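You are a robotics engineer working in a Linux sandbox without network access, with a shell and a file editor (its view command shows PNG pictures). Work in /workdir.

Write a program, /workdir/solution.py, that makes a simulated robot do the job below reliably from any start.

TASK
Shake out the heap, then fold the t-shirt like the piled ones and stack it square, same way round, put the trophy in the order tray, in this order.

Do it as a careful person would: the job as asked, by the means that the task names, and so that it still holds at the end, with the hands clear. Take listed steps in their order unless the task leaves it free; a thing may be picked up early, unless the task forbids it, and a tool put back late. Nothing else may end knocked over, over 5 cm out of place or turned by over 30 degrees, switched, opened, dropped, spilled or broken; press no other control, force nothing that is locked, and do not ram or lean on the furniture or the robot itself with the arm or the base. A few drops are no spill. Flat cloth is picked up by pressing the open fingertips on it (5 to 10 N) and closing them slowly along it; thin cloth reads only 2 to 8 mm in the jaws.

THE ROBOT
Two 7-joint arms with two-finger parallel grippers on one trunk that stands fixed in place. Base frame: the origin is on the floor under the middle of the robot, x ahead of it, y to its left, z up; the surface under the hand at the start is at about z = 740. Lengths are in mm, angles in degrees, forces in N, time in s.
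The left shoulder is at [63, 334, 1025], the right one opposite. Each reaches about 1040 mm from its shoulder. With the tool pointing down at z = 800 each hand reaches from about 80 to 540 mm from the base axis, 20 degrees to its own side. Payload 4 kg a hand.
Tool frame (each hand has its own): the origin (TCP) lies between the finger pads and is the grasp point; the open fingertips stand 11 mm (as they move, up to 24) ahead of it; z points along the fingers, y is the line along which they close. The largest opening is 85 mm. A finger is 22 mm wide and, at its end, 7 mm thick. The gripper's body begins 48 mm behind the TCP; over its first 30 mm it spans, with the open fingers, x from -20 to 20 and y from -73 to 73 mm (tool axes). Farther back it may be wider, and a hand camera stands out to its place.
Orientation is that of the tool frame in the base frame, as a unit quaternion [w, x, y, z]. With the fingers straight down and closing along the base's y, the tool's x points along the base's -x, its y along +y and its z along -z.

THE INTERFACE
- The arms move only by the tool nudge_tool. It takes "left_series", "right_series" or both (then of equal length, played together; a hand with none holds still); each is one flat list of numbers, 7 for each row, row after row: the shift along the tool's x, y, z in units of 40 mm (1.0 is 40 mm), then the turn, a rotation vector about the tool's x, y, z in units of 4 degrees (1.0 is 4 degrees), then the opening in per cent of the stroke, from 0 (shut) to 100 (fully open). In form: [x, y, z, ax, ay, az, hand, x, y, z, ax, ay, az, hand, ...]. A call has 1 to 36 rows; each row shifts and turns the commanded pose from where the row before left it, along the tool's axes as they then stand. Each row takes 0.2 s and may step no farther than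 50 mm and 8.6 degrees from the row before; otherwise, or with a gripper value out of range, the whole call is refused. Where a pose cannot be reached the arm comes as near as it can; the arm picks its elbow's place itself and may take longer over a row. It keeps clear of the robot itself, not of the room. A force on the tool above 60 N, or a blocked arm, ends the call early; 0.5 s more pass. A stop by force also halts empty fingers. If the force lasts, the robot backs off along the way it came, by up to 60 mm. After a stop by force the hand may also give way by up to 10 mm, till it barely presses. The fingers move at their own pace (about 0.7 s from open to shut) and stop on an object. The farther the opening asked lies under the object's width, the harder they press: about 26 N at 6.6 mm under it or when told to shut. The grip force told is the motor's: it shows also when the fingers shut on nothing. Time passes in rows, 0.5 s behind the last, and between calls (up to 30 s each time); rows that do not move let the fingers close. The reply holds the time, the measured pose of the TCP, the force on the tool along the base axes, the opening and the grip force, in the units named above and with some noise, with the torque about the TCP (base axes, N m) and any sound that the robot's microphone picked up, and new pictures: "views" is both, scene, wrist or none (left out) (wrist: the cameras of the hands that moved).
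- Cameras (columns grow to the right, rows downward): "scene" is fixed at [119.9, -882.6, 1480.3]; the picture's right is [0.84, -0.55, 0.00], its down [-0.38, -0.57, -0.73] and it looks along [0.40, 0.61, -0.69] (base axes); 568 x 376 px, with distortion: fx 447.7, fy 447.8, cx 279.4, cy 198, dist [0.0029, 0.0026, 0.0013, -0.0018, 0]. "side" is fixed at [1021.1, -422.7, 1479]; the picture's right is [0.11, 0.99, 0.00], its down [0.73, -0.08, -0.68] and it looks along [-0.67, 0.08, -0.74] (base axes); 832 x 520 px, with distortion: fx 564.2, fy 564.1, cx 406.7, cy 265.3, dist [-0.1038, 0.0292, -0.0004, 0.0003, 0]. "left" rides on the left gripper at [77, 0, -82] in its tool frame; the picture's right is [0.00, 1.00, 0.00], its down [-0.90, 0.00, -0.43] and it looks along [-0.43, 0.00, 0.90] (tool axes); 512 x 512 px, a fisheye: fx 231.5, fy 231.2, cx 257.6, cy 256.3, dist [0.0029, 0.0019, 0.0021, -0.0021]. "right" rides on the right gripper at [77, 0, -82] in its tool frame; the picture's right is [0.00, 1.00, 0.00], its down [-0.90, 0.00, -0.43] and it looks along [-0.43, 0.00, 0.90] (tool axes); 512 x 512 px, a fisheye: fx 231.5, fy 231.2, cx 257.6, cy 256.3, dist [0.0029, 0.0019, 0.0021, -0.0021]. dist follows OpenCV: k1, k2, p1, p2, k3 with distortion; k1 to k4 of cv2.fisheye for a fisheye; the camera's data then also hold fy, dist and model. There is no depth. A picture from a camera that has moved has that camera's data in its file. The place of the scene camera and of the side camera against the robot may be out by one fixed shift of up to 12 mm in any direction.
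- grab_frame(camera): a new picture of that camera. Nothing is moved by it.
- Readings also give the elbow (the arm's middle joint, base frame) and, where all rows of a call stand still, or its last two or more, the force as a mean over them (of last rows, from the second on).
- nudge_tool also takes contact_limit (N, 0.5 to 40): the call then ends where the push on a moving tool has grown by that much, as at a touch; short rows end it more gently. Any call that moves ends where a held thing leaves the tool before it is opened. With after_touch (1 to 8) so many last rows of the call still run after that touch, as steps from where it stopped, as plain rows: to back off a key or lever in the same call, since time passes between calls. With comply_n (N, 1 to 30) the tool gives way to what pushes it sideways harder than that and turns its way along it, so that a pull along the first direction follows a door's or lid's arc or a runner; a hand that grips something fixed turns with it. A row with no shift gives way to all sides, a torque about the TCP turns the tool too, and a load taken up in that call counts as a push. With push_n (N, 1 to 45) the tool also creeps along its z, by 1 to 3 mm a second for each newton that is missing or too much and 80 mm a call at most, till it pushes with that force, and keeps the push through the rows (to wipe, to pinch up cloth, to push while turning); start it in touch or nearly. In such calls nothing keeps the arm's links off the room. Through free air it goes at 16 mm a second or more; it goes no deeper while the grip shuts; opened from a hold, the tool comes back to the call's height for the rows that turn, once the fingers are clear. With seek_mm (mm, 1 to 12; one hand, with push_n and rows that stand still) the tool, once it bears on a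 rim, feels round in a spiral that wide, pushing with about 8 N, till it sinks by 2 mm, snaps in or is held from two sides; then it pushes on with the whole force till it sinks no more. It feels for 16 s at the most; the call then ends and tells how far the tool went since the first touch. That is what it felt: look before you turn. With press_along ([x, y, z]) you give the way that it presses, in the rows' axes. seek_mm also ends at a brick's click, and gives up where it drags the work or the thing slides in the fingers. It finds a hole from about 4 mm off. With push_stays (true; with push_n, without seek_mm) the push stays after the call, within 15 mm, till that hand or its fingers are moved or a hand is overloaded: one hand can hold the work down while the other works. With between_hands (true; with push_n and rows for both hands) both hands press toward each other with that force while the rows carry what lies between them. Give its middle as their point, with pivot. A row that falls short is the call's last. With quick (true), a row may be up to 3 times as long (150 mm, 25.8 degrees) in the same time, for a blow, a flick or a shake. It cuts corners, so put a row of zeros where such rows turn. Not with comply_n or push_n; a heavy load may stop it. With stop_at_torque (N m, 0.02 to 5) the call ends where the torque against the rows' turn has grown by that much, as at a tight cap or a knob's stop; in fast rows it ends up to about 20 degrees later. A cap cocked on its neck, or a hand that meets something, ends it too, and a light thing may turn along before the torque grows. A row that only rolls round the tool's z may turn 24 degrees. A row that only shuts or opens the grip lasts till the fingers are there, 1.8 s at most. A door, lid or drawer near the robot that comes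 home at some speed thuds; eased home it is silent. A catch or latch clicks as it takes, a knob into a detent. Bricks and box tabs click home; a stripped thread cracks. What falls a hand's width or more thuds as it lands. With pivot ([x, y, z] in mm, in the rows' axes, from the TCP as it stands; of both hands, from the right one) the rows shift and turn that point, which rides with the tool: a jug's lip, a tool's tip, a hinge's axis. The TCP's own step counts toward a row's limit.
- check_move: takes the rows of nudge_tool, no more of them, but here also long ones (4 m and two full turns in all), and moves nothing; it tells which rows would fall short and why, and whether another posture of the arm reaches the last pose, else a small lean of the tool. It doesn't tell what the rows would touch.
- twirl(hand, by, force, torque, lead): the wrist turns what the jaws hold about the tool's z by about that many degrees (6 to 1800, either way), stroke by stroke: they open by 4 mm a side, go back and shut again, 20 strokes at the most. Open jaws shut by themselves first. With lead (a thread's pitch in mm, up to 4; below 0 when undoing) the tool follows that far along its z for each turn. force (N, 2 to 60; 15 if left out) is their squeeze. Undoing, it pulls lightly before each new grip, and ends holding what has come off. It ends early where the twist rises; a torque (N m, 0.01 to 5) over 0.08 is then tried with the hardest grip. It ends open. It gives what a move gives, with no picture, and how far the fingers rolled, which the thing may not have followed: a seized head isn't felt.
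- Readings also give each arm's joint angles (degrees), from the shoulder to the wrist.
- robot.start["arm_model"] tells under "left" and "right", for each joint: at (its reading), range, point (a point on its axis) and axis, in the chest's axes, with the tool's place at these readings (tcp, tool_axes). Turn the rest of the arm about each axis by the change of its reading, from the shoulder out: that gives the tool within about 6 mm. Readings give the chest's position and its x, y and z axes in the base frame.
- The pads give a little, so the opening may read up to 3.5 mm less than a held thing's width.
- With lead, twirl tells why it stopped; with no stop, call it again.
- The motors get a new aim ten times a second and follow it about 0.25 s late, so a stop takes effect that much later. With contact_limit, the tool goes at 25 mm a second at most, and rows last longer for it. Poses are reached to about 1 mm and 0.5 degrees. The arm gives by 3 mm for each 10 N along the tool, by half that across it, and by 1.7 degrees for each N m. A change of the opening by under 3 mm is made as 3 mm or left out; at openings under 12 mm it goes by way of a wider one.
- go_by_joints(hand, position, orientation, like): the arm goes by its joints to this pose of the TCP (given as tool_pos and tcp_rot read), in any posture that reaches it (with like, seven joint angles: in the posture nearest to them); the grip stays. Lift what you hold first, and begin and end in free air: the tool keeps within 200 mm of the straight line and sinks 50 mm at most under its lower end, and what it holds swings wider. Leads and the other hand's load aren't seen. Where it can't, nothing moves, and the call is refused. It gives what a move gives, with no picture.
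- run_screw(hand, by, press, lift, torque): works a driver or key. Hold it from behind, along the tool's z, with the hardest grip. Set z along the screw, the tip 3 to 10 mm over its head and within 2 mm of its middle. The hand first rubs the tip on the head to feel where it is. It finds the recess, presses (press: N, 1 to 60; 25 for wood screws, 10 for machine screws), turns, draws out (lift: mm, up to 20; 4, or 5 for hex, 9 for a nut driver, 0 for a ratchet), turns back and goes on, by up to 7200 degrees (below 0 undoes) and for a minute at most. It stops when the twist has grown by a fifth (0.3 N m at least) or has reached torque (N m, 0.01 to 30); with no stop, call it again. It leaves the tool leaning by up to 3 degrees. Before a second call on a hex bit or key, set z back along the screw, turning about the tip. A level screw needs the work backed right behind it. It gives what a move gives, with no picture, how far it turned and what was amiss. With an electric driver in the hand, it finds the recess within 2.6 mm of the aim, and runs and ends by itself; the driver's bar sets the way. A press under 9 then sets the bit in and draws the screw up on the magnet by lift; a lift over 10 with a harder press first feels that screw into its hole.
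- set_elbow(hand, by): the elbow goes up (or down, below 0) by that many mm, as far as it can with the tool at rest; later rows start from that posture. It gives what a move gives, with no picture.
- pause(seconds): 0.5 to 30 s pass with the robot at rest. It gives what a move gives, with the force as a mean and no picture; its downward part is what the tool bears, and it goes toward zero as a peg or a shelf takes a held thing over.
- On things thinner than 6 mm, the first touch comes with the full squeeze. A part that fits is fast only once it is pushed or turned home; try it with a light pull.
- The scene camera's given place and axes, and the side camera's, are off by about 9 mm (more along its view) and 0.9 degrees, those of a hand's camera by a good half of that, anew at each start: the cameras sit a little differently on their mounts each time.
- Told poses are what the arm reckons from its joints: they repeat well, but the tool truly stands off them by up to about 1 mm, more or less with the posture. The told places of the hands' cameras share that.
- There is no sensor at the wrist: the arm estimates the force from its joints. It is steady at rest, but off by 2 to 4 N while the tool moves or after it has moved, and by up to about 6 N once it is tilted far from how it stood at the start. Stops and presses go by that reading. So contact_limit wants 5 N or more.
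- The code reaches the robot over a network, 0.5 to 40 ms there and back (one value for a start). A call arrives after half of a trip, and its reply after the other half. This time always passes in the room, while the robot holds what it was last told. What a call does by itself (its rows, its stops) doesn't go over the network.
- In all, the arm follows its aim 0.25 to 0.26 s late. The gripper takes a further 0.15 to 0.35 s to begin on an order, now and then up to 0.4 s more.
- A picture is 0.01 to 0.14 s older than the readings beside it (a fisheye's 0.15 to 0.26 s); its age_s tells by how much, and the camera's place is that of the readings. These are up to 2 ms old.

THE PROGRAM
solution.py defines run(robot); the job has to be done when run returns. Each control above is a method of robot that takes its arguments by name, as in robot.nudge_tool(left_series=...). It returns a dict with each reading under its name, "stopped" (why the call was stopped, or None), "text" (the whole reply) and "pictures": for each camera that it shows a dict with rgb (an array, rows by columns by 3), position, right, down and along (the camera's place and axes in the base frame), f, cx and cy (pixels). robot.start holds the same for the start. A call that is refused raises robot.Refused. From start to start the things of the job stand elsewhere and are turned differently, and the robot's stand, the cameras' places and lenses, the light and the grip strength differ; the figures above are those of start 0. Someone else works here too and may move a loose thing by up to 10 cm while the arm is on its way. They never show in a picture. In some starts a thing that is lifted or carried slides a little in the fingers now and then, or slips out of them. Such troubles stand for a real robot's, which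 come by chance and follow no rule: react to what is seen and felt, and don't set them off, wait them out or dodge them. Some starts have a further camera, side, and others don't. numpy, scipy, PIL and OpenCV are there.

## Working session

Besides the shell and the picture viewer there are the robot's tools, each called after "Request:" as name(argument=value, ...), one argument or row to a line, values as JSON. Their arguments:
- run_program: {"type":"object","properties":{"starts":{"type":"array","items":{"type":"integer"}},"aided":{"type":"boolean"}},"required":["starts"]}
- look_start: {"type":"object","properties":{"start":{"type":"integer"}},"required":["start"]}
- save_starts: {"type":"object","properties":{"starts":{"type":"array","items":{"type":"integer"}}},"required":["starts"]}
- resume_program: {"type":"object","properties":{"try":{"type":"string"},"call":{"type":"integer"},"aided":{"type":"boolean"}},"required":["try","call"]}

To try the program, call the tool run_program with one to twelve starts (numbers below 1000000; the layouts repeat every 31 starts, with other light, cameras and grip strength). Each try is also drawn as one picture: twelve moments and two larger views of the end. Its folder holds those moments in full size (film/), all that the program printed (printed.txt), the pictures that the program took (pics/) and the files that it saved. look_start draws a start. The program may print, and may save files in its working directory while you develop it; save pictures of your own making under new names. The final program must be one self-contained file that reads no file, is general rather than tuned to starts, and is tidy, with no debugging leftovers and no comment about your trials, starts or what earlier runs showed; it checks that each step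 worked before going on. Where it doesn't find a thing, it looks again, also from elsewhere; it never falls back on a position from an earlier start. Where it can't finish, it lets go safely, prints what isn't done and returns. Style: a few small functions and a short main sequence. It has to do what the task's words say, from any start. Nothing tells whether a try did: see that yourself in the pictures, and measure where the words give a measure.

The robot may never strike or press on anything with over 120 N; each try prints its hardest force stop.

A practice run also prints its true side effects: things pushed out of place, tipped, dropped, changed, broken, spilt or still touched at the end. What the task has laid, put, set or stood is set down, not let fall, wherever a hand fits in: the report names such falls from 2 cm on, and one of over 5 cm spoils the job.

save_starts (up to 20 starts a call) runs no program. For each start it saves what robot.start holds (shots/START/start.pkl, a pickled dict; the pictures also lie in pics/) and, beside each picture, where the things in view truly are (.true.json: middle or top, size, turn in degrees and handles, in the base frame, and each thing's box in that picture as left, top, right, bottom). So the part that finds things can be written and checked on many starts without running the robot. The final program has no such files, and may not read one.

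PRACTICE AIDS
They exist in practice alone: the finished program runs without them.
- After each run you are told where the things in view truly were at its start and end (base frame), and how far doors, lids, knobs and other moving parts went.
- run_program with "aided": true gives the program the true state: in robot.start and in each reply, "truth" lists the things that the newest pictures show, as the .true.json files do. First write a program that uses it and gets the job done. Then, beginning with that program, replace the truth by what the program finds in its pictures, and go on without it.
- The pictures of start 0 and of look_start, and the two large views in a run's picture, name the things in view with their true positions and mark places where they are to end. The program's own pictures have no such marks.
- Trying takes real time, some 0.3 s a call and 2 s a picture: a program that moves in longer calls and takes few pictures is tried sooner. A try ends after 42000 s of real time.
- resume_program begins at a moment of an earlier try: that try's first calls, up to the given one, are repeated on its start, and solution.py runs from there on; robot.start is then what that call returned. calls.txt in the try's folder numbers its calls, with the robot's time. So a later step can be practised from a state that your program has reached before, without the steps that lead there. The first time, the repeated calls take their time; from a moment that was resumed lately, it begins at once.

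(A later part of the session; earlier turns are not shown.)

View /workdir/tmp/a.jpg

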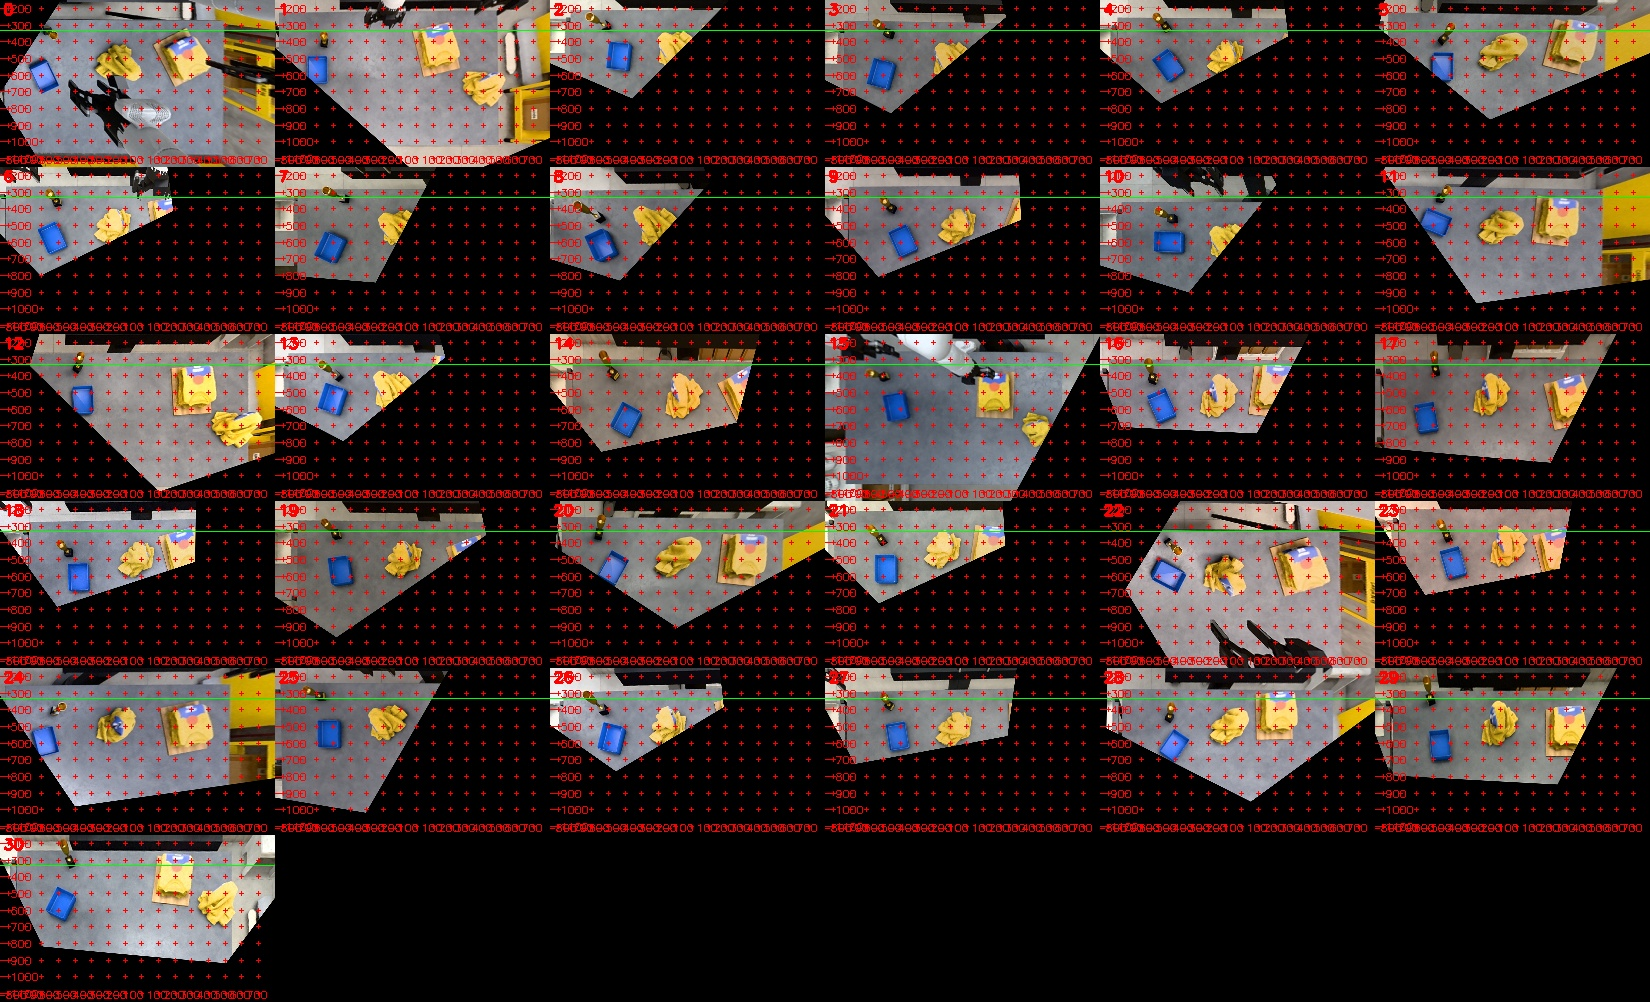

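```bash
cd /workdir && ls && wc -l src/*.py && cat dev.sh mk.sh && cat src/a_head.py src/b_arms.py
```

```text
__pycache__
dev
dev.sh
mk.sh
pics
runs
shots
solution.py
src
src_018
start0
tmp
   67 src/a_head.py
  184 src/b_arms.py
  106 src/c_see.py
   56 src/d_shirt.py
  270 src/e_steps.py
  683 total
#!/bin/bash
cd /workdir; ./mk.sh src/a_head.py src/b_arms.py src/c_see.py src/d_shirt.py src/e_steps.py dev/log.py "$@"
#!/bin/bash
cat "$@" > /workdir/solution.py; python3 -m py_compile /workdir/solution.py; date
"""Shake out the t-shirt, fold it, stack it on the pile, then put the trophy in the order tray.

Lengths are in mm and angles in degrees, in the base frame; heights count from the table.
"""
from collections import namedtuple

import cv2
import numpy as np
from scipy.spatial.transform import Rotation

TABLE = 740.0
PILE_HEIGHT, TROPHY_HEIGHT, TRAY_HEIGHT = 48.0, 90.0, 30.0

HANDS = ('left', 'right')
SIDE = {'left': 1.0, 'right': -1.0}
SHOULDER = {hand: np.array([60.0, 333.0 * SIDE[hand], 1025.0]) for hand in HANDS}
UPPER_ARM, FOREARM, WRIST_TO_TIP, TCP_TO_TIP, CAMERA_OUT = 421.0, 314.0, 333.0, 23.0, 77.0

PARK = {hand: np.array([400.0, 470.0 * SIDE[hand], TABLE + 330, 180.0, 0.0, 0.0, 100.0]) for hand in HANDS}
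CAMERAS_OUT = {'left': 270.0, 'right': 90.0}
RIGHT_VIEWS = [(520, -470), (600, -620), (560, -280)]
COLLAR_X = 308.0

MAP_FROM, MAP_TO, CELL = np.array([240.0, -760.0]), np.array([940.0, 660.0]), 2.0


class Trouble(Exception):
    """A step did not work."""


# ---------------------------------------------------------------- plane geometry

def unit(angle):
    return np.array([np.cos(np.radians(angle)), np.sin(np.radians(angle))])


def bearing(vector):
    return np.degrees(np.arctan2(vector[1], vector[0]))


def wrap(angle, period=360.0):
    return (angle + period / 2) % period - period / 2


def norm(vectors):
    return np.linalg.norm(vectors, axis=-1)


class Box(namedtuple('Box', 'centre angle length width')):
    """A rectangle on the table; its length runs along the bearing 'angle'."""

    @classmethod
    def around(cls, points, angle):
        axes = np.array([unit(angle), unit(angle + 90)])
        low, high = (points @ axes.T).min(0), (points @ axes.T).max(0)
        return cls((low + high) / 2 @ axes, angle, *(high - low))

    def at(self, along, across=0.0):
        return self.centre + along * unit(self.angle) + across * unit(self.angle + 90)

    def local(self, points):
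        return (points - self.centre) @ np.array([unit(self.angle), unit(self.angle + 90)]).T

    def corners(self, margin=0.0):
        return np.array([self.at(i * (self.length / 2 + margin), j * (self.width / 2 + margin))
                         for i, j in ((1, 1), (1, -1), (-1, -1), (-1, 1))])


# ---------------------------------------------------------------- moving

def aim(xy=None, z=None, yaw=None, lean=None, grip=None):
    """A goal for a hand's fingertips: [x, y, z, yaw, lean x, lean y, opening]; what is left out stays."""
    keep = np.nan
    return np.array([*((keep, keep) if xy is None else xy), keep if z is None else TABLE + z,
                     keep if yaw is None else yaw, *((keep, keep) if lean is None else lean),
                     keep if grip is None else grip], float)


def abreast(centre, z, span, angle, turns=None, vee=0.0, tilt=0.0):
    """Goals for both hands, side by side as seen along the bearing 'angle', the wrists leant apart by 'vee'."""
    return {hand: aim(centre + SIDE[hand] * unit(angle + 90) * span / 2, z, turns and angle + turns[hand],
                      (tilt, -SIDE[hand] * vee)) for hand in HANDS}


def frame(yaw, lean):
    """Tool axes: turned by yaw about the vertical, then with the fingertips leant along 'lean'."""
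    tilt = Rotation.from_rotvec([lean[1], -lean[0], 0.0], degrees=True)
    return (tilt * Rotation.from_euler('z', yaw, degrees=True)).as_matrix() @ np.diag([-1.0, 1.0, -1.0])


def outward(hand, place):
    return bearing(place[:2] - SHOULDER[hand][:2])


def reach_lean(hand, tip, lean):
    """The lean nearest to the wanted one with which the arm is neither overstretched nor cramped."""
    for _ in range(90):
        along = frame(0.0, lean)[:, 2]
        arm = tip - WRIST_TO_TIP * along - SHOULDER[hand]
        far = norm(arm)
        up = np.array([0.0, 0.0, 1.0]) - arm * arm[2] / far ** 2
        bend = np.arccos(np.clip((FOREARM ** 2 + far ** 2 - UPPER_ARM ** 2) / (2 * FOREARM * far), -1, 1))
        forearm = np.cos(bend) * arm / far - np.sin(bend) * up / norm(up)
        if 285 < far < 712 and forearm @ along > np.cos(np.radians(108)):
            break
        lean = lean + unit(outward(hand, tip)) * (1 if far > 285 else -1)
    return lean


def tool_pose(hand, goal):
    yaw = np.clip(goal[3], outward(hand, goal) + 15, outward(hand, goal) + 340)
    axes = frame(yaw, reach_lean(hand, goal[:3], goal[4:6]))
    return goal[:3] - TCP_TO_TIP * axes[:, 2], axes


def easier_yaw(hand, spot, yaw, turn=0.0):
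    """Of the two yaws that close the fingers along one line, the one that leaves the wrist room to turn."""
    middle = outward(hand, spot) + 178
    return middle + wrap(yaw - middle + np.clip(turn / 2, -65, 65), 180.0) - np.clip(turn / 2, -65, 65)


class Arms:
    """Moves the fingertips of both hands through goals and takes pictures with the hands' cameras."""

    def __init__(self, robot):
        self.robot, self.reply = robot, robot.start
        self.goal = {hand: self.measured(hand, 100.0) for hand in HANDS}
        self.camera_shift = {hand: np.zeros(3) for hand in HANDS}

    def pose(self, hand):
        return (np.array(self.reply[hand + '_tool_pos'], float),
                Rotation.from_quat(np.roll(self.reply[hand + '_tcp_rot'], -1)).as_matrix())

    def measured(self, hand, grip):
        tcp, axes = self.pose(hand)
        lean = np.degrees(np.arccos(np.clip(-axes[2, 2], -1, 1))) * unit(bearing(axes[:, 2]))
        yaw = -bearing((frame(0.0, lean).T @ axes)[:, 0])
        tip = tcp + TCP_TO_TIP * axes[:, 2]
        return np.array([*tip, outward(hand, tip) + (yaw - outward(hand, tip)) % 360, *lean, grip])

    def width(self, hand):
        return self.reply[hand + '_gripper_width']

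    def holding(self):
        return [hand for hand in HANDS if self.goal[hand][6] < 45 and self.width(hand) > 0.85 * self.goal[hand][6] + 0.6]

    @staticmethod
    def leg(hand, pose, start, end, count):
        """Rows along a straight line of goals, and the pose that they end in."""
        rows, (tcp, axes) = [], pose
        for goal in np.linspace(start, end, count + 1)[1:]:
            next_tcp, next_axes = tool_pose(hand, goal)
            turn = Rotation.from_matrix(axes.T @ next_axes).as_rotvec(degrees=True)
            rows.append([*(axes.T @ (next_tcp - tcp) / 40), *(turn / 4), np.clip(goal[6], 0, 100)])
            tcp, axes = next_tcp, next_axes
        return rows, (tcp, axes)

    def play(self, rows, **options):
        for start in range(0, len(next(iter(rows.values()))), 36):
            series = {hand + '_series': np.ravel(rows[hand][start:start + 36]).tolist() for hand in rows}
            self.reply = self.robot.nudge_tool(**series, **options)
            if self.reply['stopped']:
                break

    def move(self, *ways, pace=45.0, **options):
        """Go through the ways (each gives goals by hand) at 'pace' mm a row; a touch may end the move."""
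        hands = [hand for hand in HANDS if any(hand in way for way in ways)]
        poses, rows, scale = {h: self.pose(h) for h in hands}, {h: [] for h in hands}, 3.0 if pace > 50 else 1.0
        for way in ways:
            ends = {h: np.where(np.isnan(way.get(h, aim())), self.goal[h], way.get(h, aim())) for h in hands}
            least = max(1, *(int(np.ceil(norm((ends[h] - self.goal[h])[:3]) / pace - 1e-6)) for h in hands))
            for count in range(least, least + 60):
                legs = {h: self.leg(h, poses[h], self.goal[h], ends[h], count) for h in hands}
                steps = np.vstack([legs[h][0] for h in hands])
                if norm(steps[:, :3]).max() < 1.24 * scale and norm(steps[:, 3:6]).max() < 2.1 * scale:
                    break
            for hand in hands:
                rows[hand] += legs[hand][0]
                poses[hand], self.goal[hand] = legs[hand][1], ends[hand]
        self.play(rows, quick=pace > 50, **options)
        if self.reply['stopped'] or any(norm(self.pose(h)[0] - poses[h][0]) > 14 for h in hands):
            self.goal.update({h: self.measured(h, self.goal[h][6]) for h in hands})
            if 'contact_limit' not in options:
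                raise Trouble(self.reply['stopped'] or 'an arm fell short')

    def grip(self, hands, opening):
        self.play({hand: [[0.0] * 6 + [opening]] for hand in hands})
        for hand in hands:
            self.goal[hand][6] = opening

    def jump(self, hand, goal):
        """Go by the joints to a goal in free air, into a posture with the elbow up and a little out."""
        goal = np.append(goal[:6], self.goal[hand][6])
        if np.allclose(goal, self.goal[hand]):
            return
        tcp, axes = tool_pose(hand, goal)
        away, side = outward(hand, goal), SIDE[hand]
        try:
            self.reply = self.robot.go_by_joints(
                hand=hand, position=tcp.tolist(), orientation=np.roll(Rotation.from_matrix(axes).as_quat(), 1).tolist(),
                like=[-side * away - 12, 50.0, -25.0, 70.0, 25.0, 70.0, -side * wrap(goal[3] - away - 180)])
        except self.robot.Refused as refusal:
            raise Trouble(f'the {hand} arm found no way') from refusal
        self.goal[hand] = goal

    def park(self):
        for hand in sorted(HANDS, key=lambda hand: -SIDE[hand] * self.goal[hand][1]):
            self.jump(hand, PARK[hand])

    def picture(self, hand):
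        self.reply = self.robot.pause(seconds=0.5)
        camera = dict(self.robot.grab_frame(camera=hand)['pictures'][hand])
        camera['position'] = camera['position'] + self.pose(hand)[1] @ self.camera_shift[hand]
        return camera

    def look(self, hand, place, z=330.0, yaw=180.0):
        """A picture from straight above a place."""
        self.jump(hand, aim(place + CAMERA_OUT * unit(yaw), z, yaw, (0, 0)))
        return self.picture(hand)

    def pinch(self, spots, opening, hover=35.0, push=7.0, ends=None):
        """Come in from each hand's own side, press the open tips on the cloth and shut them, sliding to 'ends'."""
        self.park()
        for hand, spot in spots.items():
            self.jump(hand, np.array([spot[0], spot[1] + 100 * SIDE[hand], TABLE + 180, *spot[3:]]))
        self.move(*({hand: np.array([*spot[:2], spot[2] + rise + 11 * np.sin(np.radians(norm(spot[4:6]))), *spot[3:6],
                                     opening]) for hand, spot in spots.items()} for rise in (hover, 20, 10, 0)))
        rows = {hand: [[0.0] * 6 + [grip] for grip in (opening, opening, opening, 0.0, 0.0)] for hand in spots}
        for hand in ends or ():
            start, self.goal[hand] = self.goal[hand], np.array([*ends[hand][:2], *self.goal[hand][2:6], 0.0])
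            rows[hand][3:3] = self.leg(hand, tool_pose(hand, start), start, self.goal[hand], 8)[0]
        self.play(rows, push_n=push)
        for hand in spots:
            self.goal[hand][2], self.goal[hand][6] = self.measured(hand, 0.0)[2], 0.0

    def carry(self, *ways, **options):
        """Move with something in each of the hands named, and make sure that it is still there."""
        if set(ways[0]) <= set(self.holding()):
            self.move(*ways, **options)
        if not set(ways[0]) <= set(self.holding()):
            raise Trouble('a hand was empty')

    def withdraw(self, opening=40.0, back=(0.0, 0.0)):
        """Open the hands that are down at the work, lift them off and take both to their own sides."""
        hands = [hand for hand in HANDS if self.goal[hand][2] < TABLE + 170 or self.goal[hand][6] == 0]
        if hands:
            at = {hand: self.goal[hand][:3] - [0, 0, TABLE] for hand in hands}
            self.grip(hands, opening)
            self.move({h: aim(at[h][:2] + back, at[h][2] + 12) for h in hands},
                      {h: aim(z=at[h][2] + 75) for h in hands},
                      {h: aim(at[h][:2] + [0, 90 * SIDE[h]], max(180, at[h][2] + 75), grip=100) for h in hands})
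```

```bash
cd /workdir && cat src/c_see.py
```

```text
# ---------------------------------------------------------------- seeing

def project(camera, points):
    """Pixels of a fisheye camera for points in space (far outside the picture where it sees none)."""
    x, y, z = ((points - camera['position']) @ camera[axis] for axis in ('right', 'down', 'along'))
    off_axis = np.hypot(x, y) + 1e-9
    angle = np.arctan2(off_axis, z)
    bent = angle * np.polyval([*camera['dist'][3::-1], 1.0], angle ** 2)
    scale = np.where(angle < 1.08, bent, 9.0) / off_axis
    return camera['cx'] + camera['f'] * x * scale, camera['cy'] + camera['fy'] * y * scale


Blob = namedtuple('Blob', 'mask outline centre area')


def blobs(mask, least):
    """The patches of a map that cover at least that area, holes filled, the largest first."""
    mask = cv2.morphologyEx(mask.astype(np.uint8), cv2.MORPH_OPEN, np.ones((3, 3), np.uint8))
    found = []
    for contour in cv2.findContours(mask, cv2.RETR_EXTERNAL, cv2.CHAIN_APPROX_NONE)[0]:
        if cv2.contourArea(contour) * CELL ** 2 >= least:
            filled = cv2.drawContours(np.zeros_like(mask), [contour], -1, 1, -1) > 0
            found.append(Blob(filled, MAP_FROM + CELL * contour[:, 0, ::-1],
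                              MAP_FROM + CELL * np.argwhere(filled).mean(0), filled.sum() * CELL ** 2))
    return sorted(found, key=lambda blob: -blob.area)


def first(candidates, name):
    for candidate in candidates:
        return candidate
    raise Trouble(f'the {name} was not found')


class Map:
    """A picture laid flat on a level plane and sorted by colour, with the table's grey as white."""

    def __init__(self, camera, height):
        self.camera, self.height = camera, height
        self.xy = np.stack(np.meshgrid(*(np.arange(a, b, CELL) for a, b in zip(MAP_FROM, MAP_TO)), indexing='ij'), -1)
        columns, rows = project(camera, np.dstack([self.xy, np.full(self.xy.shape[:2], TABLE + height)]))
        rgb = cv2.remap(cv2.GaussianBlur(camera['rgb'].astype(np.float32), (0, 0), 0.8),
                        columns.astype(np.float32), rows.astype(np.float32), cv2.INTER_LINEAR) + 1.0
        near = norm(self.xy - camera['position'][:2]) < 350
        rgb /= np.median(rgb[near & (rgb.min(-1) > np.maximum(50, 0.75 * rgb.max(-1)))], axis=0)
        red, yellow = np.moveaxis(-np.diff(rgb) / rgb.max(-1, keepdims=True), -1, 0) * (rgb.max(-1) > 0.33)
        warmth = red + yellow
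        self.hue = red / np.maximum(warmth, 0.05)
        self.warm = warmth > 0.55 * np.median(np.append(warmth[near & (warmth > 0.22)], 0.4)).clip(0.25, 0.55)
        self.red = self.warm & (self.hue > 0.62)
        self.gold = (warmth > 0.6) & (self.hue > 0.25)
        self.blue = warmth < -0.2
        self.coloured = cv2.morphologyEx((self.warm | self.blue).astype(np.uint8), cv2.MORPH_CLOSE,
                                         np.ones((5, 5), np.uint8)) > 0

    def hidden_by(self, box, height, margin):
        """The cells that a box of that height covers in this picture."""
        eye, corners = self.camera['position'], box.corners(margin)
        stretch = (eye[2] - TABLE - self.height) / (eye[2] - TABLE - height)
        cells = (np.vstack([corners, eye[:2] + (corners - eye[:2]) * stretch]) - MAP_FROM) / CELL
        hull = cv2.convexHull(cells[:, ::-1].round().astype(np.int32))
        return cv2.fillConvexPoly(np.zeros(self.hue.shape, np.uint8), hull, 1) > 0


def roundness(blob):
    return blob.area / (np.pi * norm(blob.outline - blob.centre).max() ** 2)


def square_up(outline, angle):
    """The box round an outline, turned from the rough angle to follow its straight edges."""
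    step = np.roll(outline, -15, 0) - np.roll(outline, 15, 0)
    for spread in (20.0, 8.0, 5.0):
        off = wrap(bearing(step.T) - angle, 90.0)
        angle += off[np.abs(off) < spread].mean() if (np.abs(off) < spread).any() else 0.0
    return Box.around(outline, angle)


def find_print(view):
    """The red disc and the blue band of the print on a folded shirt."""
    bands = blobs(view.blue, 2000)
    return first(((disc, band) for disc in blobs(view.red, 1300) for band in bands
                  if disc.area < 4500 and roundness(disc) > 0.55 and 30 < norm(disc.centre - band.centre) < 85), 'pile')


def find_pile(view):
    """The top shirt of the pile, as a box that points to its collar."""
    disc, band = find_print(view)
    stack = first((b for b in blobs(view.coloured, 20000) if b.mask[disc.mask].any()), 'pile').mask
    shades = (255 * view.hue[stack & view.warm & ~view.red].clip(0, 1)).astype(np.uint8)
    wood_from = cv2.threshold(shades[None], 0, 255, cv2.THRESH_OTSU)[0] / 255
    shirt = cv2.morphologyEx((stack & ((view.warm & (view.hue < wood_from)) | band.mask | disc.mask)).astype(np.uint8),
                             cv2.MORPH_CLOSE, np.ones((5, 5), np.uint8))
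    shirt = first((b for b in blobs(shirt, 20000) if b.mask[disc.mask].any()), 'pile')
    return square_up(shirt.outline, bearing(disc.centre - band.centre))


def find_tray(view):
    tray = first((b for b in blobs(view.blue, 12000) if b.area < 35000), 'tray')
    return Box.around(tray.outline, cv2.minAreaRect(tray.outline.astype(np.float32))[2])


def find_trophy(view):
    """The gold cup: a small patch of its own."""
    patches = [patch for patch in blobs(view.coloured, 500) if patch.area < 6000]
    cups = [cup for cup in blobs(view.gold, 500) if any(patch.mask[cup.mask].any() for patch in patches)]
    return first(sorted(cups, key=lambda cup: norm(cup.centre - view.camera['position'][:2])), 'trophy')
```

```bash
cd /workdir && cat src/d_shirt.py
```

```text
Shirt = namedtuple('Shirt', Blob._fields + ('printed',))


def find_shirt(view, others):
    """The loose shirt: the largest patch of its colour that none of the other things (box, height) covers."""
    cloth = view.coloured & ~np.any([view.hidden_by(box, height, 5) for box, height in others], 0)
    shirt = first((b for b in blobs(cloth, 16000) if view.warm[b.mask].mean() > 0.6), 'shirt')
    return Shirt(*shirt, view.blue[shirt.mask].sum() * CELL ** 2)


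def cells(blob):
    return MAP_FROM + CELL * np.argwhere(blob.mask)


def corner(outline, angle):
    return outline[np.argmax(outline @ unit(angle))]


def find_hem(shirt):
    """A straight end with two square corners, as a box without length that points outward; or None."""
    points, best = cells(shirt), (0.88, None)
    for angle in range(-180, 180, 2):
        depth = points @ unit(angle)
        band = points[depth > depth.max() - 70]
        width = np.ptp(band @ unit(angle + 90))
        filled = len(band) * CELL ** 2 / (70 * width)
        if 300 < width < 360 and filled > best[0]:
            best = filled, angle
    if best[1] is None:
        return None
    points = points[points @ unit(best[1]) > (points @ unit(best[1])).max() - 70]
    left, right = corner(points, best[1] + 45), corner(points, best[1] - 45)
    return Box((left + right) / 2, bearing(left - right) - 90, 0.0, norm(left - right))


def lies_flat(shirt, hem, lane):
    """Is the shirt spread out in the lane at its full length, face down and with both sleeves out?"""
    along, across = hem.local(cells(shirt)).T
    body = (along > -370) & (np.abs(across) < hem.width / 2 - 10)
    return (abs(hem.angle) < 10 and norm(hem.at(-220) - lane) < 60 and shirt.printed < 500 and along.min() < -415
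            and body.sum() * CELL ** 2 > 0.97 * 370 * (hem.width - 20)
            and min(across.max(), -across.min()) > hem.width / 2 + 15)


def farthest_corners(shirt):
    hull = cv2.convexHull(shirt.outline.astype(np.float32))[:, 0].astype(float)
    apart = norm(hull[:, None] - hull)
    return hull[list(np.unravel_index(apart.argmax(), apart.shape))]


def inside(shirt, tip, depth):
    """A spot that far into the cloth from a corner of it."""
    points = cells(shirt)
    return tip + depth * unit(bearing(points[norm(points - tip) < 45].mean(0) - tip))
```

```bash
cd /workdir && cat src/e_steps.py
```

```text
# ---------------------------------------------------------------- finding the things

def search(arms, hand, finder, height, places, z=330.0):
    """Find a thing from the first of the places that shows it, then look at it from straight above.

    With no hand named, the nearer one looks while the other keeps out of the way.
    """
    for place in places:
        try:
            for _ in range(3):
                nearer, other = HANDS if place[1] > 0 else HANDS[::-1]
                if not hand:
                    arms.jump(other, PARK[other])
                thing = finder(Map(arms.look(hand or nearer, np.asarray(place, float), z), height))
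                if norm(thing.centre - place) < 45:
                    break
                place = thing.centre
            return thing
        except Trouble as trouble:
            missed = trouble
    raise missed


def calibrate(arms, hand, finder, height, place):
    """Seen from two opposite sides, a thing that lies still tells how the hand's camera sits."""
    seen = []
    for yaw in (270.0, 90.0) * 3:
        seen.append(finder(Map(arms.look(hand, place, yaw=yaw), height)).centre)
        place = seen[-1]
        if len(seen) > 2 and norm(seen[-1] - seen[-3]) < 3:
            arms.camera_shift[hand] += arms.pose(hand)[1].T @ np.append((seen[-2] - seen[-1]) / 2, 0.0)
            return


class Table:
    """Where the things are, and the lane between them in which the shirt is folded."""

    def __init__(self, arms):
        self.arms = arms
        arms.jump('right', PARK['right'])
        self.pile = self.see_pile([(450, 230), (560, 60), (560, 400)])
        calibrate(arms, 'left', find_pile, PILE_HEIGHT - 10, self.pile.centre)
        self.pile = self.see_pile([self.pile.centre])
        self.trophy = search(arms, 'right', find_trophy, TROPHY_HEIGHT - 2, RIGHT_VIEWS)
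        calibrate(arms, 'right', find_trophy, TROPHY_HEIGHT - 2, self.trophy.centre)
        self.tray = search(arms, 'right', find_tray, TRAY_HEIGHT - 2, RIGHT_VIEWS)
        self.choose_lane()

    def see_pile(self, places):
        return search(self.arms, 'left', find_pile, PILE_HEIGHT - 10, places)

    def things(self):
        """The pile's board, the pile, the tray and the trophy, each as a box with its height."""
        board = Box(self.pile.at(8), self.pile.angle, self.pile.length + 62, self.pile.width + 36)
        return [(board, 8.0), (self.pile, PILE_HEIGHT + 10), (self.tray, TRAY_HEIGHT),
                (Box(self.trophy.centre, 0.0, 56.0, 56.0), TROPHY_HEIGHT)]

    def choose_lane(self):
        def rim(box, _):
            corners = box.corners()
            points = np.linspace(corners, np.roll(corners, 1, 0), 20).reshape(-1, 2)
            return points[:, 1], np.where(np.abs(points[:, 0] - COLLAR_X - 135) < 70, 215.0, 168.0)

        left = np.subtract(*rim(*self.things()[0])).min()
        right = max(np.add(*rim(*thing)).max() for thing in self.things()[2:])
        room = min(25.0, (left - right) / 2)
        self.lane = np.array([COLLAR_X + 222, np.clip(-90.0, right + room, left - room)])
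        self.left_end = min(left + 160, self.lane[1] + 150)

    def see_shirt(self, height=6.0):
        return search(self.arms, None, lambda view: find_shirt(view, self.things()), height,
                      [self.lane, (680, 330), (680, -100)], z=320.0)


# ---------------------------------------------------------------- shaking out

def shake(arms):
    jerks = [{hand: arms.goal[hand] + [0, 0, rise, 0, 0, 0, 0] for hand in HANDS} for rise in (45, 45, -22, -22, 0)]
    arms.carry(*jerks, pace=140.0)


def lay_across(arms, table, span, path):
    """Lay the hanging shirt down across the lane; the path gives y, from the lane's left edge, and z."""
    arms.carry(*(abreast(np.array([table.lane[0] - 15, table.left_end + y]), z, span, -90, vee=10) for y, z in path))


def fetch(arms, table, end):
    """The left hand pulls a corner of the heap round the far side of the pile, toward the right hand."""
    way = unit(bearing([table.pile.corners(18)[:, 0].max() + 60 - end[0], -260.0]))
    arms.pinch({'left': aim(end, 6, 180, (0, 0))}, 40, hover=125.0)
    arms.carry({'left': aim(end + 30 * way, 70)}, {'left': aim(end + 220 * way, 70)}, {'left': aim(end + 270 * way, 12)})


def spread(arms, table, shirt, tips):
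    """Lift the shirt by two of its tips, stretch it between the hands, shake it and lay it down."""
    left, right = (inside(shirt, tip, 24) for tip in tips)
    if (left - right) @ unit(70) < 0:
        left, right = right, left
    if norm(right - SHOULDER['right'][:2]) > 850:
        return fetch(arms, table, right)
    angle, span = bearing(left - right) - 90, norm(left - right)
    spots, middle = {'left': left, 'right': right}, table.lane - [50, 0]
    turns = {hand: easier_yaw(hand, spots[hand], angle + 125, -90 - angle) - angle for hand in HANDS}
    arms.pinch({hand: aim(spots[hand], 6, angle + turns[hand], (0, 0)) for hand in HANDS}, 40, hover=125.0)
    arms.carry({hand: aim(z=120) for hand in HANDS},
               abreast((left + right + middle) / 3, 450, span, angle, turns, vee=10),
               *(abreast(middle, 450, span, a, turns, vee=10) for a in np.linspace(angle, -90, 4)))
    arms.carry(abreast(middle, 450, max(span, 400), -90, vee=10), contact_limit=6.0)
    span = norm((arms.goal['left'] - arms.goal['right'])[:2]) - (30 if arms.reply['stopped'] else 5)
    arms.carry(abreast(middle, 400, span, -90, vee=10))
    shake(arms)
    lay_across(arms, table, span, ((130, 400), (105, 345), (-20, 235), (-105, 130), (-195, 45), (-270, 14)))


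def hang_by_hem(arms, table, hem, face_up):
    """Lift the shirt by its hem, shake it, and lay it face down along the lane if the hands can turn so."""
    angle = wrap(hem.angle + 180 * face_up)
    along_lane = abs(angle) < 115
    angle, final = (angle, 0.0) if along_lane else (wrap(angle + 180), -90.0)
    span = hem.width - 40
    spots = abreast(hem.at(-12), 6, span, angle)
    turns = {hand: easier_yaw(hand, spots[hand], angle + 90, final - angle) - angle for hand in HANDS}
    arms.pinch(abreast(hem.at(-12), 6, span, angle, turns), 40)
    arms.carry(abreast(hem.at(-50), 130, span, 0.75 * angle + 0.25 * final, turns, vee=15),
               abreast(table.lane - [30, 0], 440, span, 0.3 * angle + 0.7 * final, turns, vee=10),
               abreast(table.lane - [30, 0], 460, span, final, turns))
    shake(arms)
    if along_lane:
        arms.carry(*(abreast(np.array([COLLAR_X + x, table.lane[1]]), z, span, 0.0)
                     for x, z in ((22, 430), (37, 380), (172, 200), (312, 70), (412, 12))))
    else:
        lay_across(arms, table, span, ((-280, 450), (-280, 300), (-210, 130), (-100, 45), (-20, 14)))
    return along_lane


def shake_out(arms, table):
    """Work the shirt until it lies flat and face down in the lane, its collar toward the robot."""
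    hung = False
    for _ in range(6):
        shirt = table.see_shirt()
        hem = find_hem(shirt)
        if hem and lies_flat(shirt, hem, table.lane):
            return hem.width
        try:
            if not hem:
                hung = spread(arms, table, shirt, farthest_corners(shirt))
            elif hung and shirt.printed < 500 and hem.local(shirt.outline)[:, 0].min() > -415:
                hung = spread(arms, table, shirt, [corner(shirt.outline, hem.angle + way) for way in (100, -100)])
            else:
                hung = hang_by_hem(arms, table, hem, shirt.printed > 3000)
        except Trouble:
            hung = False
            put_down(arms, table)
        arms.withdraw()
    raise Trouble('the shirt did not come to lie flat')


def put_down(arms, table):
    """Lay what the hands still hold along the lane."""
    hands = arms.holding()
    if hands and max(arms.goal[hand][2] for hand in hands) > TABLE + 40:
        offset = {hand: 0.0 if len(hands) == 1 else 60.0 * SIDE[hand] for hand in hands}
        clear = {hand: PARK[hand] for hand in HANDS if hand not in hands}
        if clear:
            arms.move(clear)
        arms.move(*({hand: aim(table.lane + [x, offset[hand]], z, lean=(0, 0)) for hand in hands}
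                    for x, z in ((170, 450), (150, 380), (0, 180), (-170, 12))))


# ---------------------------------------------------------------- folding

def fold_side(arms, table, side, body_width):
    """Fold the left (1) or right (-1) side in, one hand at the sleeve and one at the hem."""
    near, far = HANDS[::-1] if side > 0 else HANDS
    shirt = table.see_shirt()
    body = square_up(shirt.outline, 0.0)
    along, out = body.local(cells(shirt)).T * [[1], [side]]
    middle = np.percentile(out[along > body.length / 2 - 220], 99) + 2 - body_width / 2
    axis, inward = body._replace(centre=body.at(-body.length / 2, side * middle)), -side * unit(body.angle + 90)
    along, out = axis.local(cells(shirt)).T * [[1], [side]]
    half, spots, arcs = table.pile.width / 2 - 5, {}, {}
    for hand, place in ((near, 107), (far, body.length - 24)):
        edge = np.argmax(out - 0.6 * np.abs(along - place))
        start = axis.at(along[edge], side * (out[edge] - 11))
        radius = (body_width / 2 if hand == near else out[edge] - 11) - half - 8
        lean = side * np.clip(8 + 0.07 * side * start[1], 22, 42)
        spots[hand] = aim(start, 6, 180 + 90 * side, (0, lean)) if hand == near else aim(start, 6, 180, (0, 0))
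        arcs[hand] = [aim(start + radius * (1 - np.cos(t)) * inward, 10 + 3 * t + 0.7 * radius * np.sin(t))
                      for t in np.linspace(0, np.pi, 7)[1:]]
    arms.pinch(spots, 33)
    arms.carry(*({hand: arcs[hand][k] for hand in HANDS} for k in range(6)), pace=30.0)
    excess = {}
    for hand, (start, end) in ((near, (20, 200)), (far, (body.length - 90, body.length))):
        view = Map(arms.picture(hand), 10.0)
        along, out = axis.local(view.xy[view.warm]).T * [[1], [side]]
        excess[hand] = np.percentile(out[(along > start) & (along < end) & (out > half - 30) & (out < half + 45)], 95) - half
    dlog('excess', excess, 'axis', axis.centre, axis.angle)
    arms.carry({hand: aim(arms.goal[hand][:2] + 2 * np.clip(excess[hand], -8, 25) * inward, 17) for hand in HANDS}, pace=15.0)
    arms.withdraw(30)


def see_folded(table, length, height):
    """The folded shirt's box, if it is that long, as wide as the pile, and square."""
    shirt = table.see_shirt(height)
    box = square_up(shirt.outline, 0.0)
    if abs(box.length - length) > 40 or abs(box.width - table.pile.width) > 30 or shirt.area < 0.8 * box.length * box.width:
        raise Trouble('the fold is not square')
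    return box


def fold_across(arms, table):
    """Lay the collar over the hem, so that the print comes on top."""
    strip = see_folded(table, 2 * table.pile.length, 12.0)
    crease = min(table.pile.length - 5 - strip.length / 2, 8)
    radius = strip.length / 2 + crease - 32
    on = lambda along, z, span, tilt=0: abreast(strip.at(along), z, span, strip.angle, CAMERAS_OUT, vee=8, tilt=tilt)
    arms.pinch(on(crease - radius, 12, strip.width - 44, 6), 38, push=8.0)
    arms.carry(*(on(crease - radius * np.cos(t), 8 + 150 * np.sin(t) + 25 * t / np.pi, strip.width - 38)
                 for t in np.radians([20, 45, 70, 95, 120, 145, 165, 178])), pace=35.0)
    arms.withdraw(30)


def stack(arms, table):
    """Take the folded shirt by both sides near its shoulders, and draw it onto the pile."""
    pile = table.pile = table.see_pile([table.pile.centre, (560, 60), (560, 400)])
    packet = see_folded(table, pile.length, 22.0)
    hold, span = packet.length / 2 - 62, packet.width - 48

    def on(box, along, z, wider=0.0, tilt=0.0, grip=None):
        across = {hand: SIDE[hand] * unit(box.angle + 90) for hand in HANDS}
        return {hand: aim(box.at(along) + across[hand] * (span + wider) / 2, z, box.angle + 180,
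                          tilt * unit(box.angle) - 18 * across[hand], grip) for hand in HANDS}

    arms.pinch(on(packet, hold, 22, 30), 52, push=9.0, ends=on(packet, hold, 22))
    arms.carry(on(packet, hold - 20, 100), on(packet, hold - 90, PILE_HEIGHT + 175, tilt=10),
               on(pile, hold - 115, PILE_HEIGHT + 175, tilt=10), pace=35.0)
    arms.carry(*(on(pile, hold - back, PILE_HEIGHT + z, tilt=tilt) for back, z, tilt in ((80, 130, 10), (30, 70, 10), (0, 16, 5))), pace=25.0)
    arms.move(on(pile, hold, PILE_HEIGHT + 16, 40, 5, grip=48), pace=4.0)
    arms.withdraw(48)


# ---------------------------------------------------------------- the trophy

def place_trophy(arms, table):
    arms.park()
    tray = search(arms, 'right', find_tray, TRAY_HEIGHT - 2, [table.tray.centre, *RIGHT_VIEWS])
    for _ in range(4):
        table.trophy = search(arms, 'right', find_trophy, TROPHY_HEIGHT - 2, [table.trophy.centre, *RIGHT_VIEWS])
        arms.move({'right': aim(table.trophy.centre, TROPHY_HEIGHT + 20, 180, (0, 0), 100)})
        if norm(find_trophy(Map(arms.picture('right'), TROPHY_HEIGHT - 2)).centre - table.trophy.centre) < 13:
            break
        arms.move({'right': aim(z=200)})
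    arms.move({'right': aim(z=TROPHY_HEIGHT - 35)}, contact_limit=8.0)
    arms.grip(['right'], 43.0)
    arms.carry({'right': aim(z=TROPHY_HEIGHT + 7)}, {'right': aim(tray.centre)}, {'right': aim(z=TROPHY_HEIGHT - 20)})
    arms.move({'right': aim(z=TROPHY_HEIGHT - 45)}, contact_limit=6.0)
    arms.withdraw(100)


def run(robot):
    arms = Arms(robot)
    table = Table(arms)
    body_width = shake_out(arms, table)
    for side in (-1, 1):
        fold_side(arms, table, side, body_width)
    fold_across(arms, table)
    stack(arms, table)
    place_trophy(arms, table)
```

```bash
cd /workdir && ls dev tmp runs shots | head -200 && cat dev/log.py dev/res.py dev/r3.py dev/r4.py
```

```text
dev:
act.py
core.py
dry.py
e1.py
e2.py
e3.py
e4.py
e5.py
e6.py
e7.py
e8.py
lib0.py
log.py
r1.py
r2.py
r3.py
r4.py
res.py

runs:
003_start0
004_start0
006_start0
006_start31
006_start62
007_start1
008_start0
008_start124
008_start155
008_start186
008_start217
008_start31
008_start62
008_start93
009_start31
010_start31
011_start31
012_start31
013_start31
014_start31
015_start1
015_start12
015_start15
015_start18
015_start2
015_start22
015_start23
015_start24
015_start28
015_start3
015_start30
015_start4
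016_start310
016_start43
016_start54
016_start55
016_start63
016_start64
016_start66
016_start69
017_start46
017_start61
017_start74
017_start94
018_start100
018_start105
018_start125
018_start341
018_start40
018_start52
018_start53
018_start77
018_start85
018_start86
018_start92
018_start95
019_start85
020_start85
021_start85
022_start85
023_start85
024_start85

shots:
0
1
10
11
12
124
13
14
15
155
16
17
18
186
19
2
20
21
217
22
23
24
248
25
26
27
279
28
29
3
30
31
32
33
34
35
36
37
38
39
4
5
6
62
7
8
9
93

tmp:
__pycache__
a.jpg
arm.py
b.jpg
brief.sh
c.jpg
c.py
col.py
dbg.py
e.py
f.py
fin.py
h.py
lane.py
lay.py
mock.py
mont.py
plan.py
plan2.py
q.py
s.py
sub.py
summ2.py
t1.py
t2.py
t3.py
v.py


# ======== development logging (not part of the final program)
import builtins, pickle, time, traceback
def dlog(*a):
    with open('log.txt', 'a') as f:
        builtins.print(*a, file=f)
np.set_printoptions(precision=0, suppress=True, linewidth=200)
T0 = time.time()
import sys; sys.path.insert(0, '/workdir/tmp')
import arm as _arm
def _state(self, tag):
    l = self.reply
    dlog(f"[{tag}] t={l['time_s']:.1f} real={time.time()-T0:.0f} {l['stopped'] or ''}", *(f"| {h[0]} {(self.measured(h,0)[:3]-[0,0,TABLE]).round().astype(int).tolist()} F{np.round(l[h+'_wrist_force']).astype(int).tolist()} w{l[h+'_gripper_width']} J{np.round(l[h+'_joint angles']).astype(int).tolist()}".replace(', ', ',') for h in HANDS), (lambda A, B: f'| c{_arm.clear(A, B)[0]:.0f} sw{_arm.swivel(A):.0f},{-_arm.swivel(B):.0f}')(*(_arm.fk(h, l[h+'_joint angles']) for h in HANDS)))
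def _wrap_play(f):
    def g(self, rows, **o):
        f(self, rows, **o)
        names = [fr.name for fr in traceback.extract_stack()[:-1] if fr.name not in ('g', 'move', 'carry')]
        _state(self, names[-1] + f' {len(next(iter(rows.values())))}r')
        if 'short' in self.reply['text'] or 'reach' in self.reply['text']: dlog('   TEXT', [x for x in self.reply['text'].split('\n') if 'short' in x or 'reach' in x])
    return g
Arms.play = _wrap_play(Arms.play)
_count = [0]
TRUTH = {}
def _picture(self, hand):
    self.reply = self.robot.pause(seconds=0.5)
    r = self.robot.grab_frame(camera=hand)
    camera = dict(r['pictures'][hand])
    camera['position'] = camera['position'] + self.pose(hand)[1] @ self.camera_shift[hand]
    _count[0] += 1
    pickle.dump({'pics': {hand: camera}, 'truth': r.get('truth') or []}, open(f'p{_count[0]:02d}.pkl', 'wb'))
    for t in r.get('truth') or []:
        if not (t['name'].startswith('folded') and t['centre'][2] < 765): TRUTH[t['name'].split()[0]] = t
    dlog(f"<p{_count[0]:02d} {hand} t={self.reply['time_s']:.1f} real={time.time()-T0:.0f}>")
    return camera
Arms.picture = _picture
def _trace(name, show=None):
    f = globals()[name]
    def g(*a, **k):
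        if not show: dlog('==', name, *[x for x in a if isinstance(x, (int, float, bool, np.floating, np.bool_))])
        try:
            r = f(*a, **k)
        except Exception as e:
            dlog('!!', name, repr(e)[:300]); raise
        if show: dlog('   ', name, show(r))
        return r
    globals()[name] = g
_box = lambda b: b and f'{b.centre} {b.angle:.1f} {b.length:.0f}x{b.width:.0f}'
_tr = lambda k: {x: v for x, v in TRUTH.get(k, {}).items() if x in ('centre', 'top', 'yaw', 'own_corners', 'neck', 'top_z')}
for _n in ('spread', 'fetch', 'hang_by_hem', 'put_down', 'fold_side', 'fold_across', 'stack', 'place_trophy'):
    _trace(_n)
_trace('find_pile', lambda b: f"{_box(b)} {_tr('folded')}")
_trace('find_tray', lambda b: f"{_box(b)} {_tr('order')}")
_trace('find_trophy', lambda b: f"{b.centre} {b.area} {roundness(b):.2f} {_tr('trophy')}")
_trace('find_shirt', lambda b: f"{b.centre} area {b.area} print {b.printed} box {_box(square_up(b.outline, 0.0))} {_tr('printed')}".replace('.0,', ',').replace('.0]', ']'))
_trace('find_hem', _box)
_trace('lies_flat', str)
_choose = Table.choose_lane
def _choose2(self):
    _choose(self); dlog('lane', self.lane, 'left_end', round(self.left_end), 'shift', self.arms.camera_shift)
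Table.choose_lane = _choose2
_run = run
def run(robot):
    jump = robot.go_by_joints
    try:
        _run(robot)
        dlog('END OK')
    except Exception:
        dlog('END EXC', traceback.format_exc()[-900:])
    for hand, place in (('right', TRUTH.get('order', {}).get('top', (560, -430))), ('left', TRUTH.get('folded', {}).get('centre', (480, 200)))):
        try:
            a = Arms(robot); a.reply = robot.pause(seconds=0.5); a.goal = {h: a.measured(h, 100.0) for h in HANDS}
            if min(a.goal[h][2] for h in HANDS) > TABLE + 150: a.look(hand, np.array(place[:2], float), 250.0)
        except Exception as e:
            dlog('final look', repr(e))


# ======== resume helpers
_q = [0]
def snap(arms, tag, cams=('side', 'scene')):
    pics, truth = {}, []
    for c in cams:
        r = arms.robot.grab_frame(camera=c); pics[c] = dict(r['pictures'][c]); truth = r.get('truth') or truth
    _q[0] += 1
    pickle.dump({'pics': pics, 'truth': truth, 'tag': tag}, open(f'q{_q[0]:02d}.pkl', 'wb'))
    dlog(f'<q{_q[0]:02d} {tag}>', *[str({k: v for k, v in t.items() if k in ('own_corners', 'neck', 'top_z')}).replace('.0', '') for t in truth if t['name'].startswith('printed')])
def known(robot, pile, tray, trophy, shifts):
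    arms = Arms(robot)
    for h in HANDS:
        arms.camera_shift[h] = np.array(shifts[h], float)
        if arms.width(h) < 80: arms.goal[h][6] = 0.0 if arms.width(h) < 10 else arms.width(h) / 0.85
    table = Table.__new__(Table); table.arms = arms
    table.pile = Box(np.array(pile[:2], float), *pile[2:]); table.tray = Box(np.array(tray[:2], float), *tray[2:])
    table.trophy = Blob(None, None, np.array(trophy, float), 1400)
    table.choose_lane()
    return arms, table
S85 = dict(pile=(482, 242, 15.1, 225, 190), tray=(545, -358, 15.4, 160, 120), trophy=(390, -393), shifts={'left': (-3, -1, 0), 'right': (-12, -2, 0)})
STAGE = [False]
_carry = Arms.carry
def _staged_carry(self, *ways, **o):
    if not STAGE[0]: return _carry(self, *ways, **o)
    name = traceback.extract_stack()[-2].name
    step = STAGE[0]
    snap(self, name + ' 0', ('side', 'scene', 'left', 'right'))
    for k in range(0, len(ways), step):
        _carry(self, *ways[k:k + step], **o)
        snap(self, f'{name} {k + step}', ('side', 'scene', 'left', 'right'))
Arms.carry = _staged_carry
def profile(arms, hand, xy, tag):
    """a low look from the side"""
    s = SIDE[hand]
    arms.park()
    arms.jump(hand, aim(np.array(xy) + [0, s * 140], 110, 180 - 90 * s, (0, -s * 35)))
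    arms.reply = arms.robot.pause(seconds=0.5)
    snap(arms, tag, ('side', 'scene', hand))
    arms.move({hand: aim(z=250)})
def _run(robot):
    arms, table = known(robot, **S85)
    for side in (-1, 1):
        fold_side(arms, table, side, 318)
    fold_across(arms, table)
    stack(arms, table)
    profile(arms, 'right', table.pile.centre - [0, 60], 'profile')
def _run(robot):
    arms, table = known(robot, **S85)
    STAGE[0] = 0
    fold_across(arms, table)
    STAGE[0] = 0
    dlog('MARK', arms.robot.pause(seconds=0.7)['time_s'])
    stack(arms, table)
    profile(arms, 'right', table.pile.centre - [0, 60], 'profile')
```

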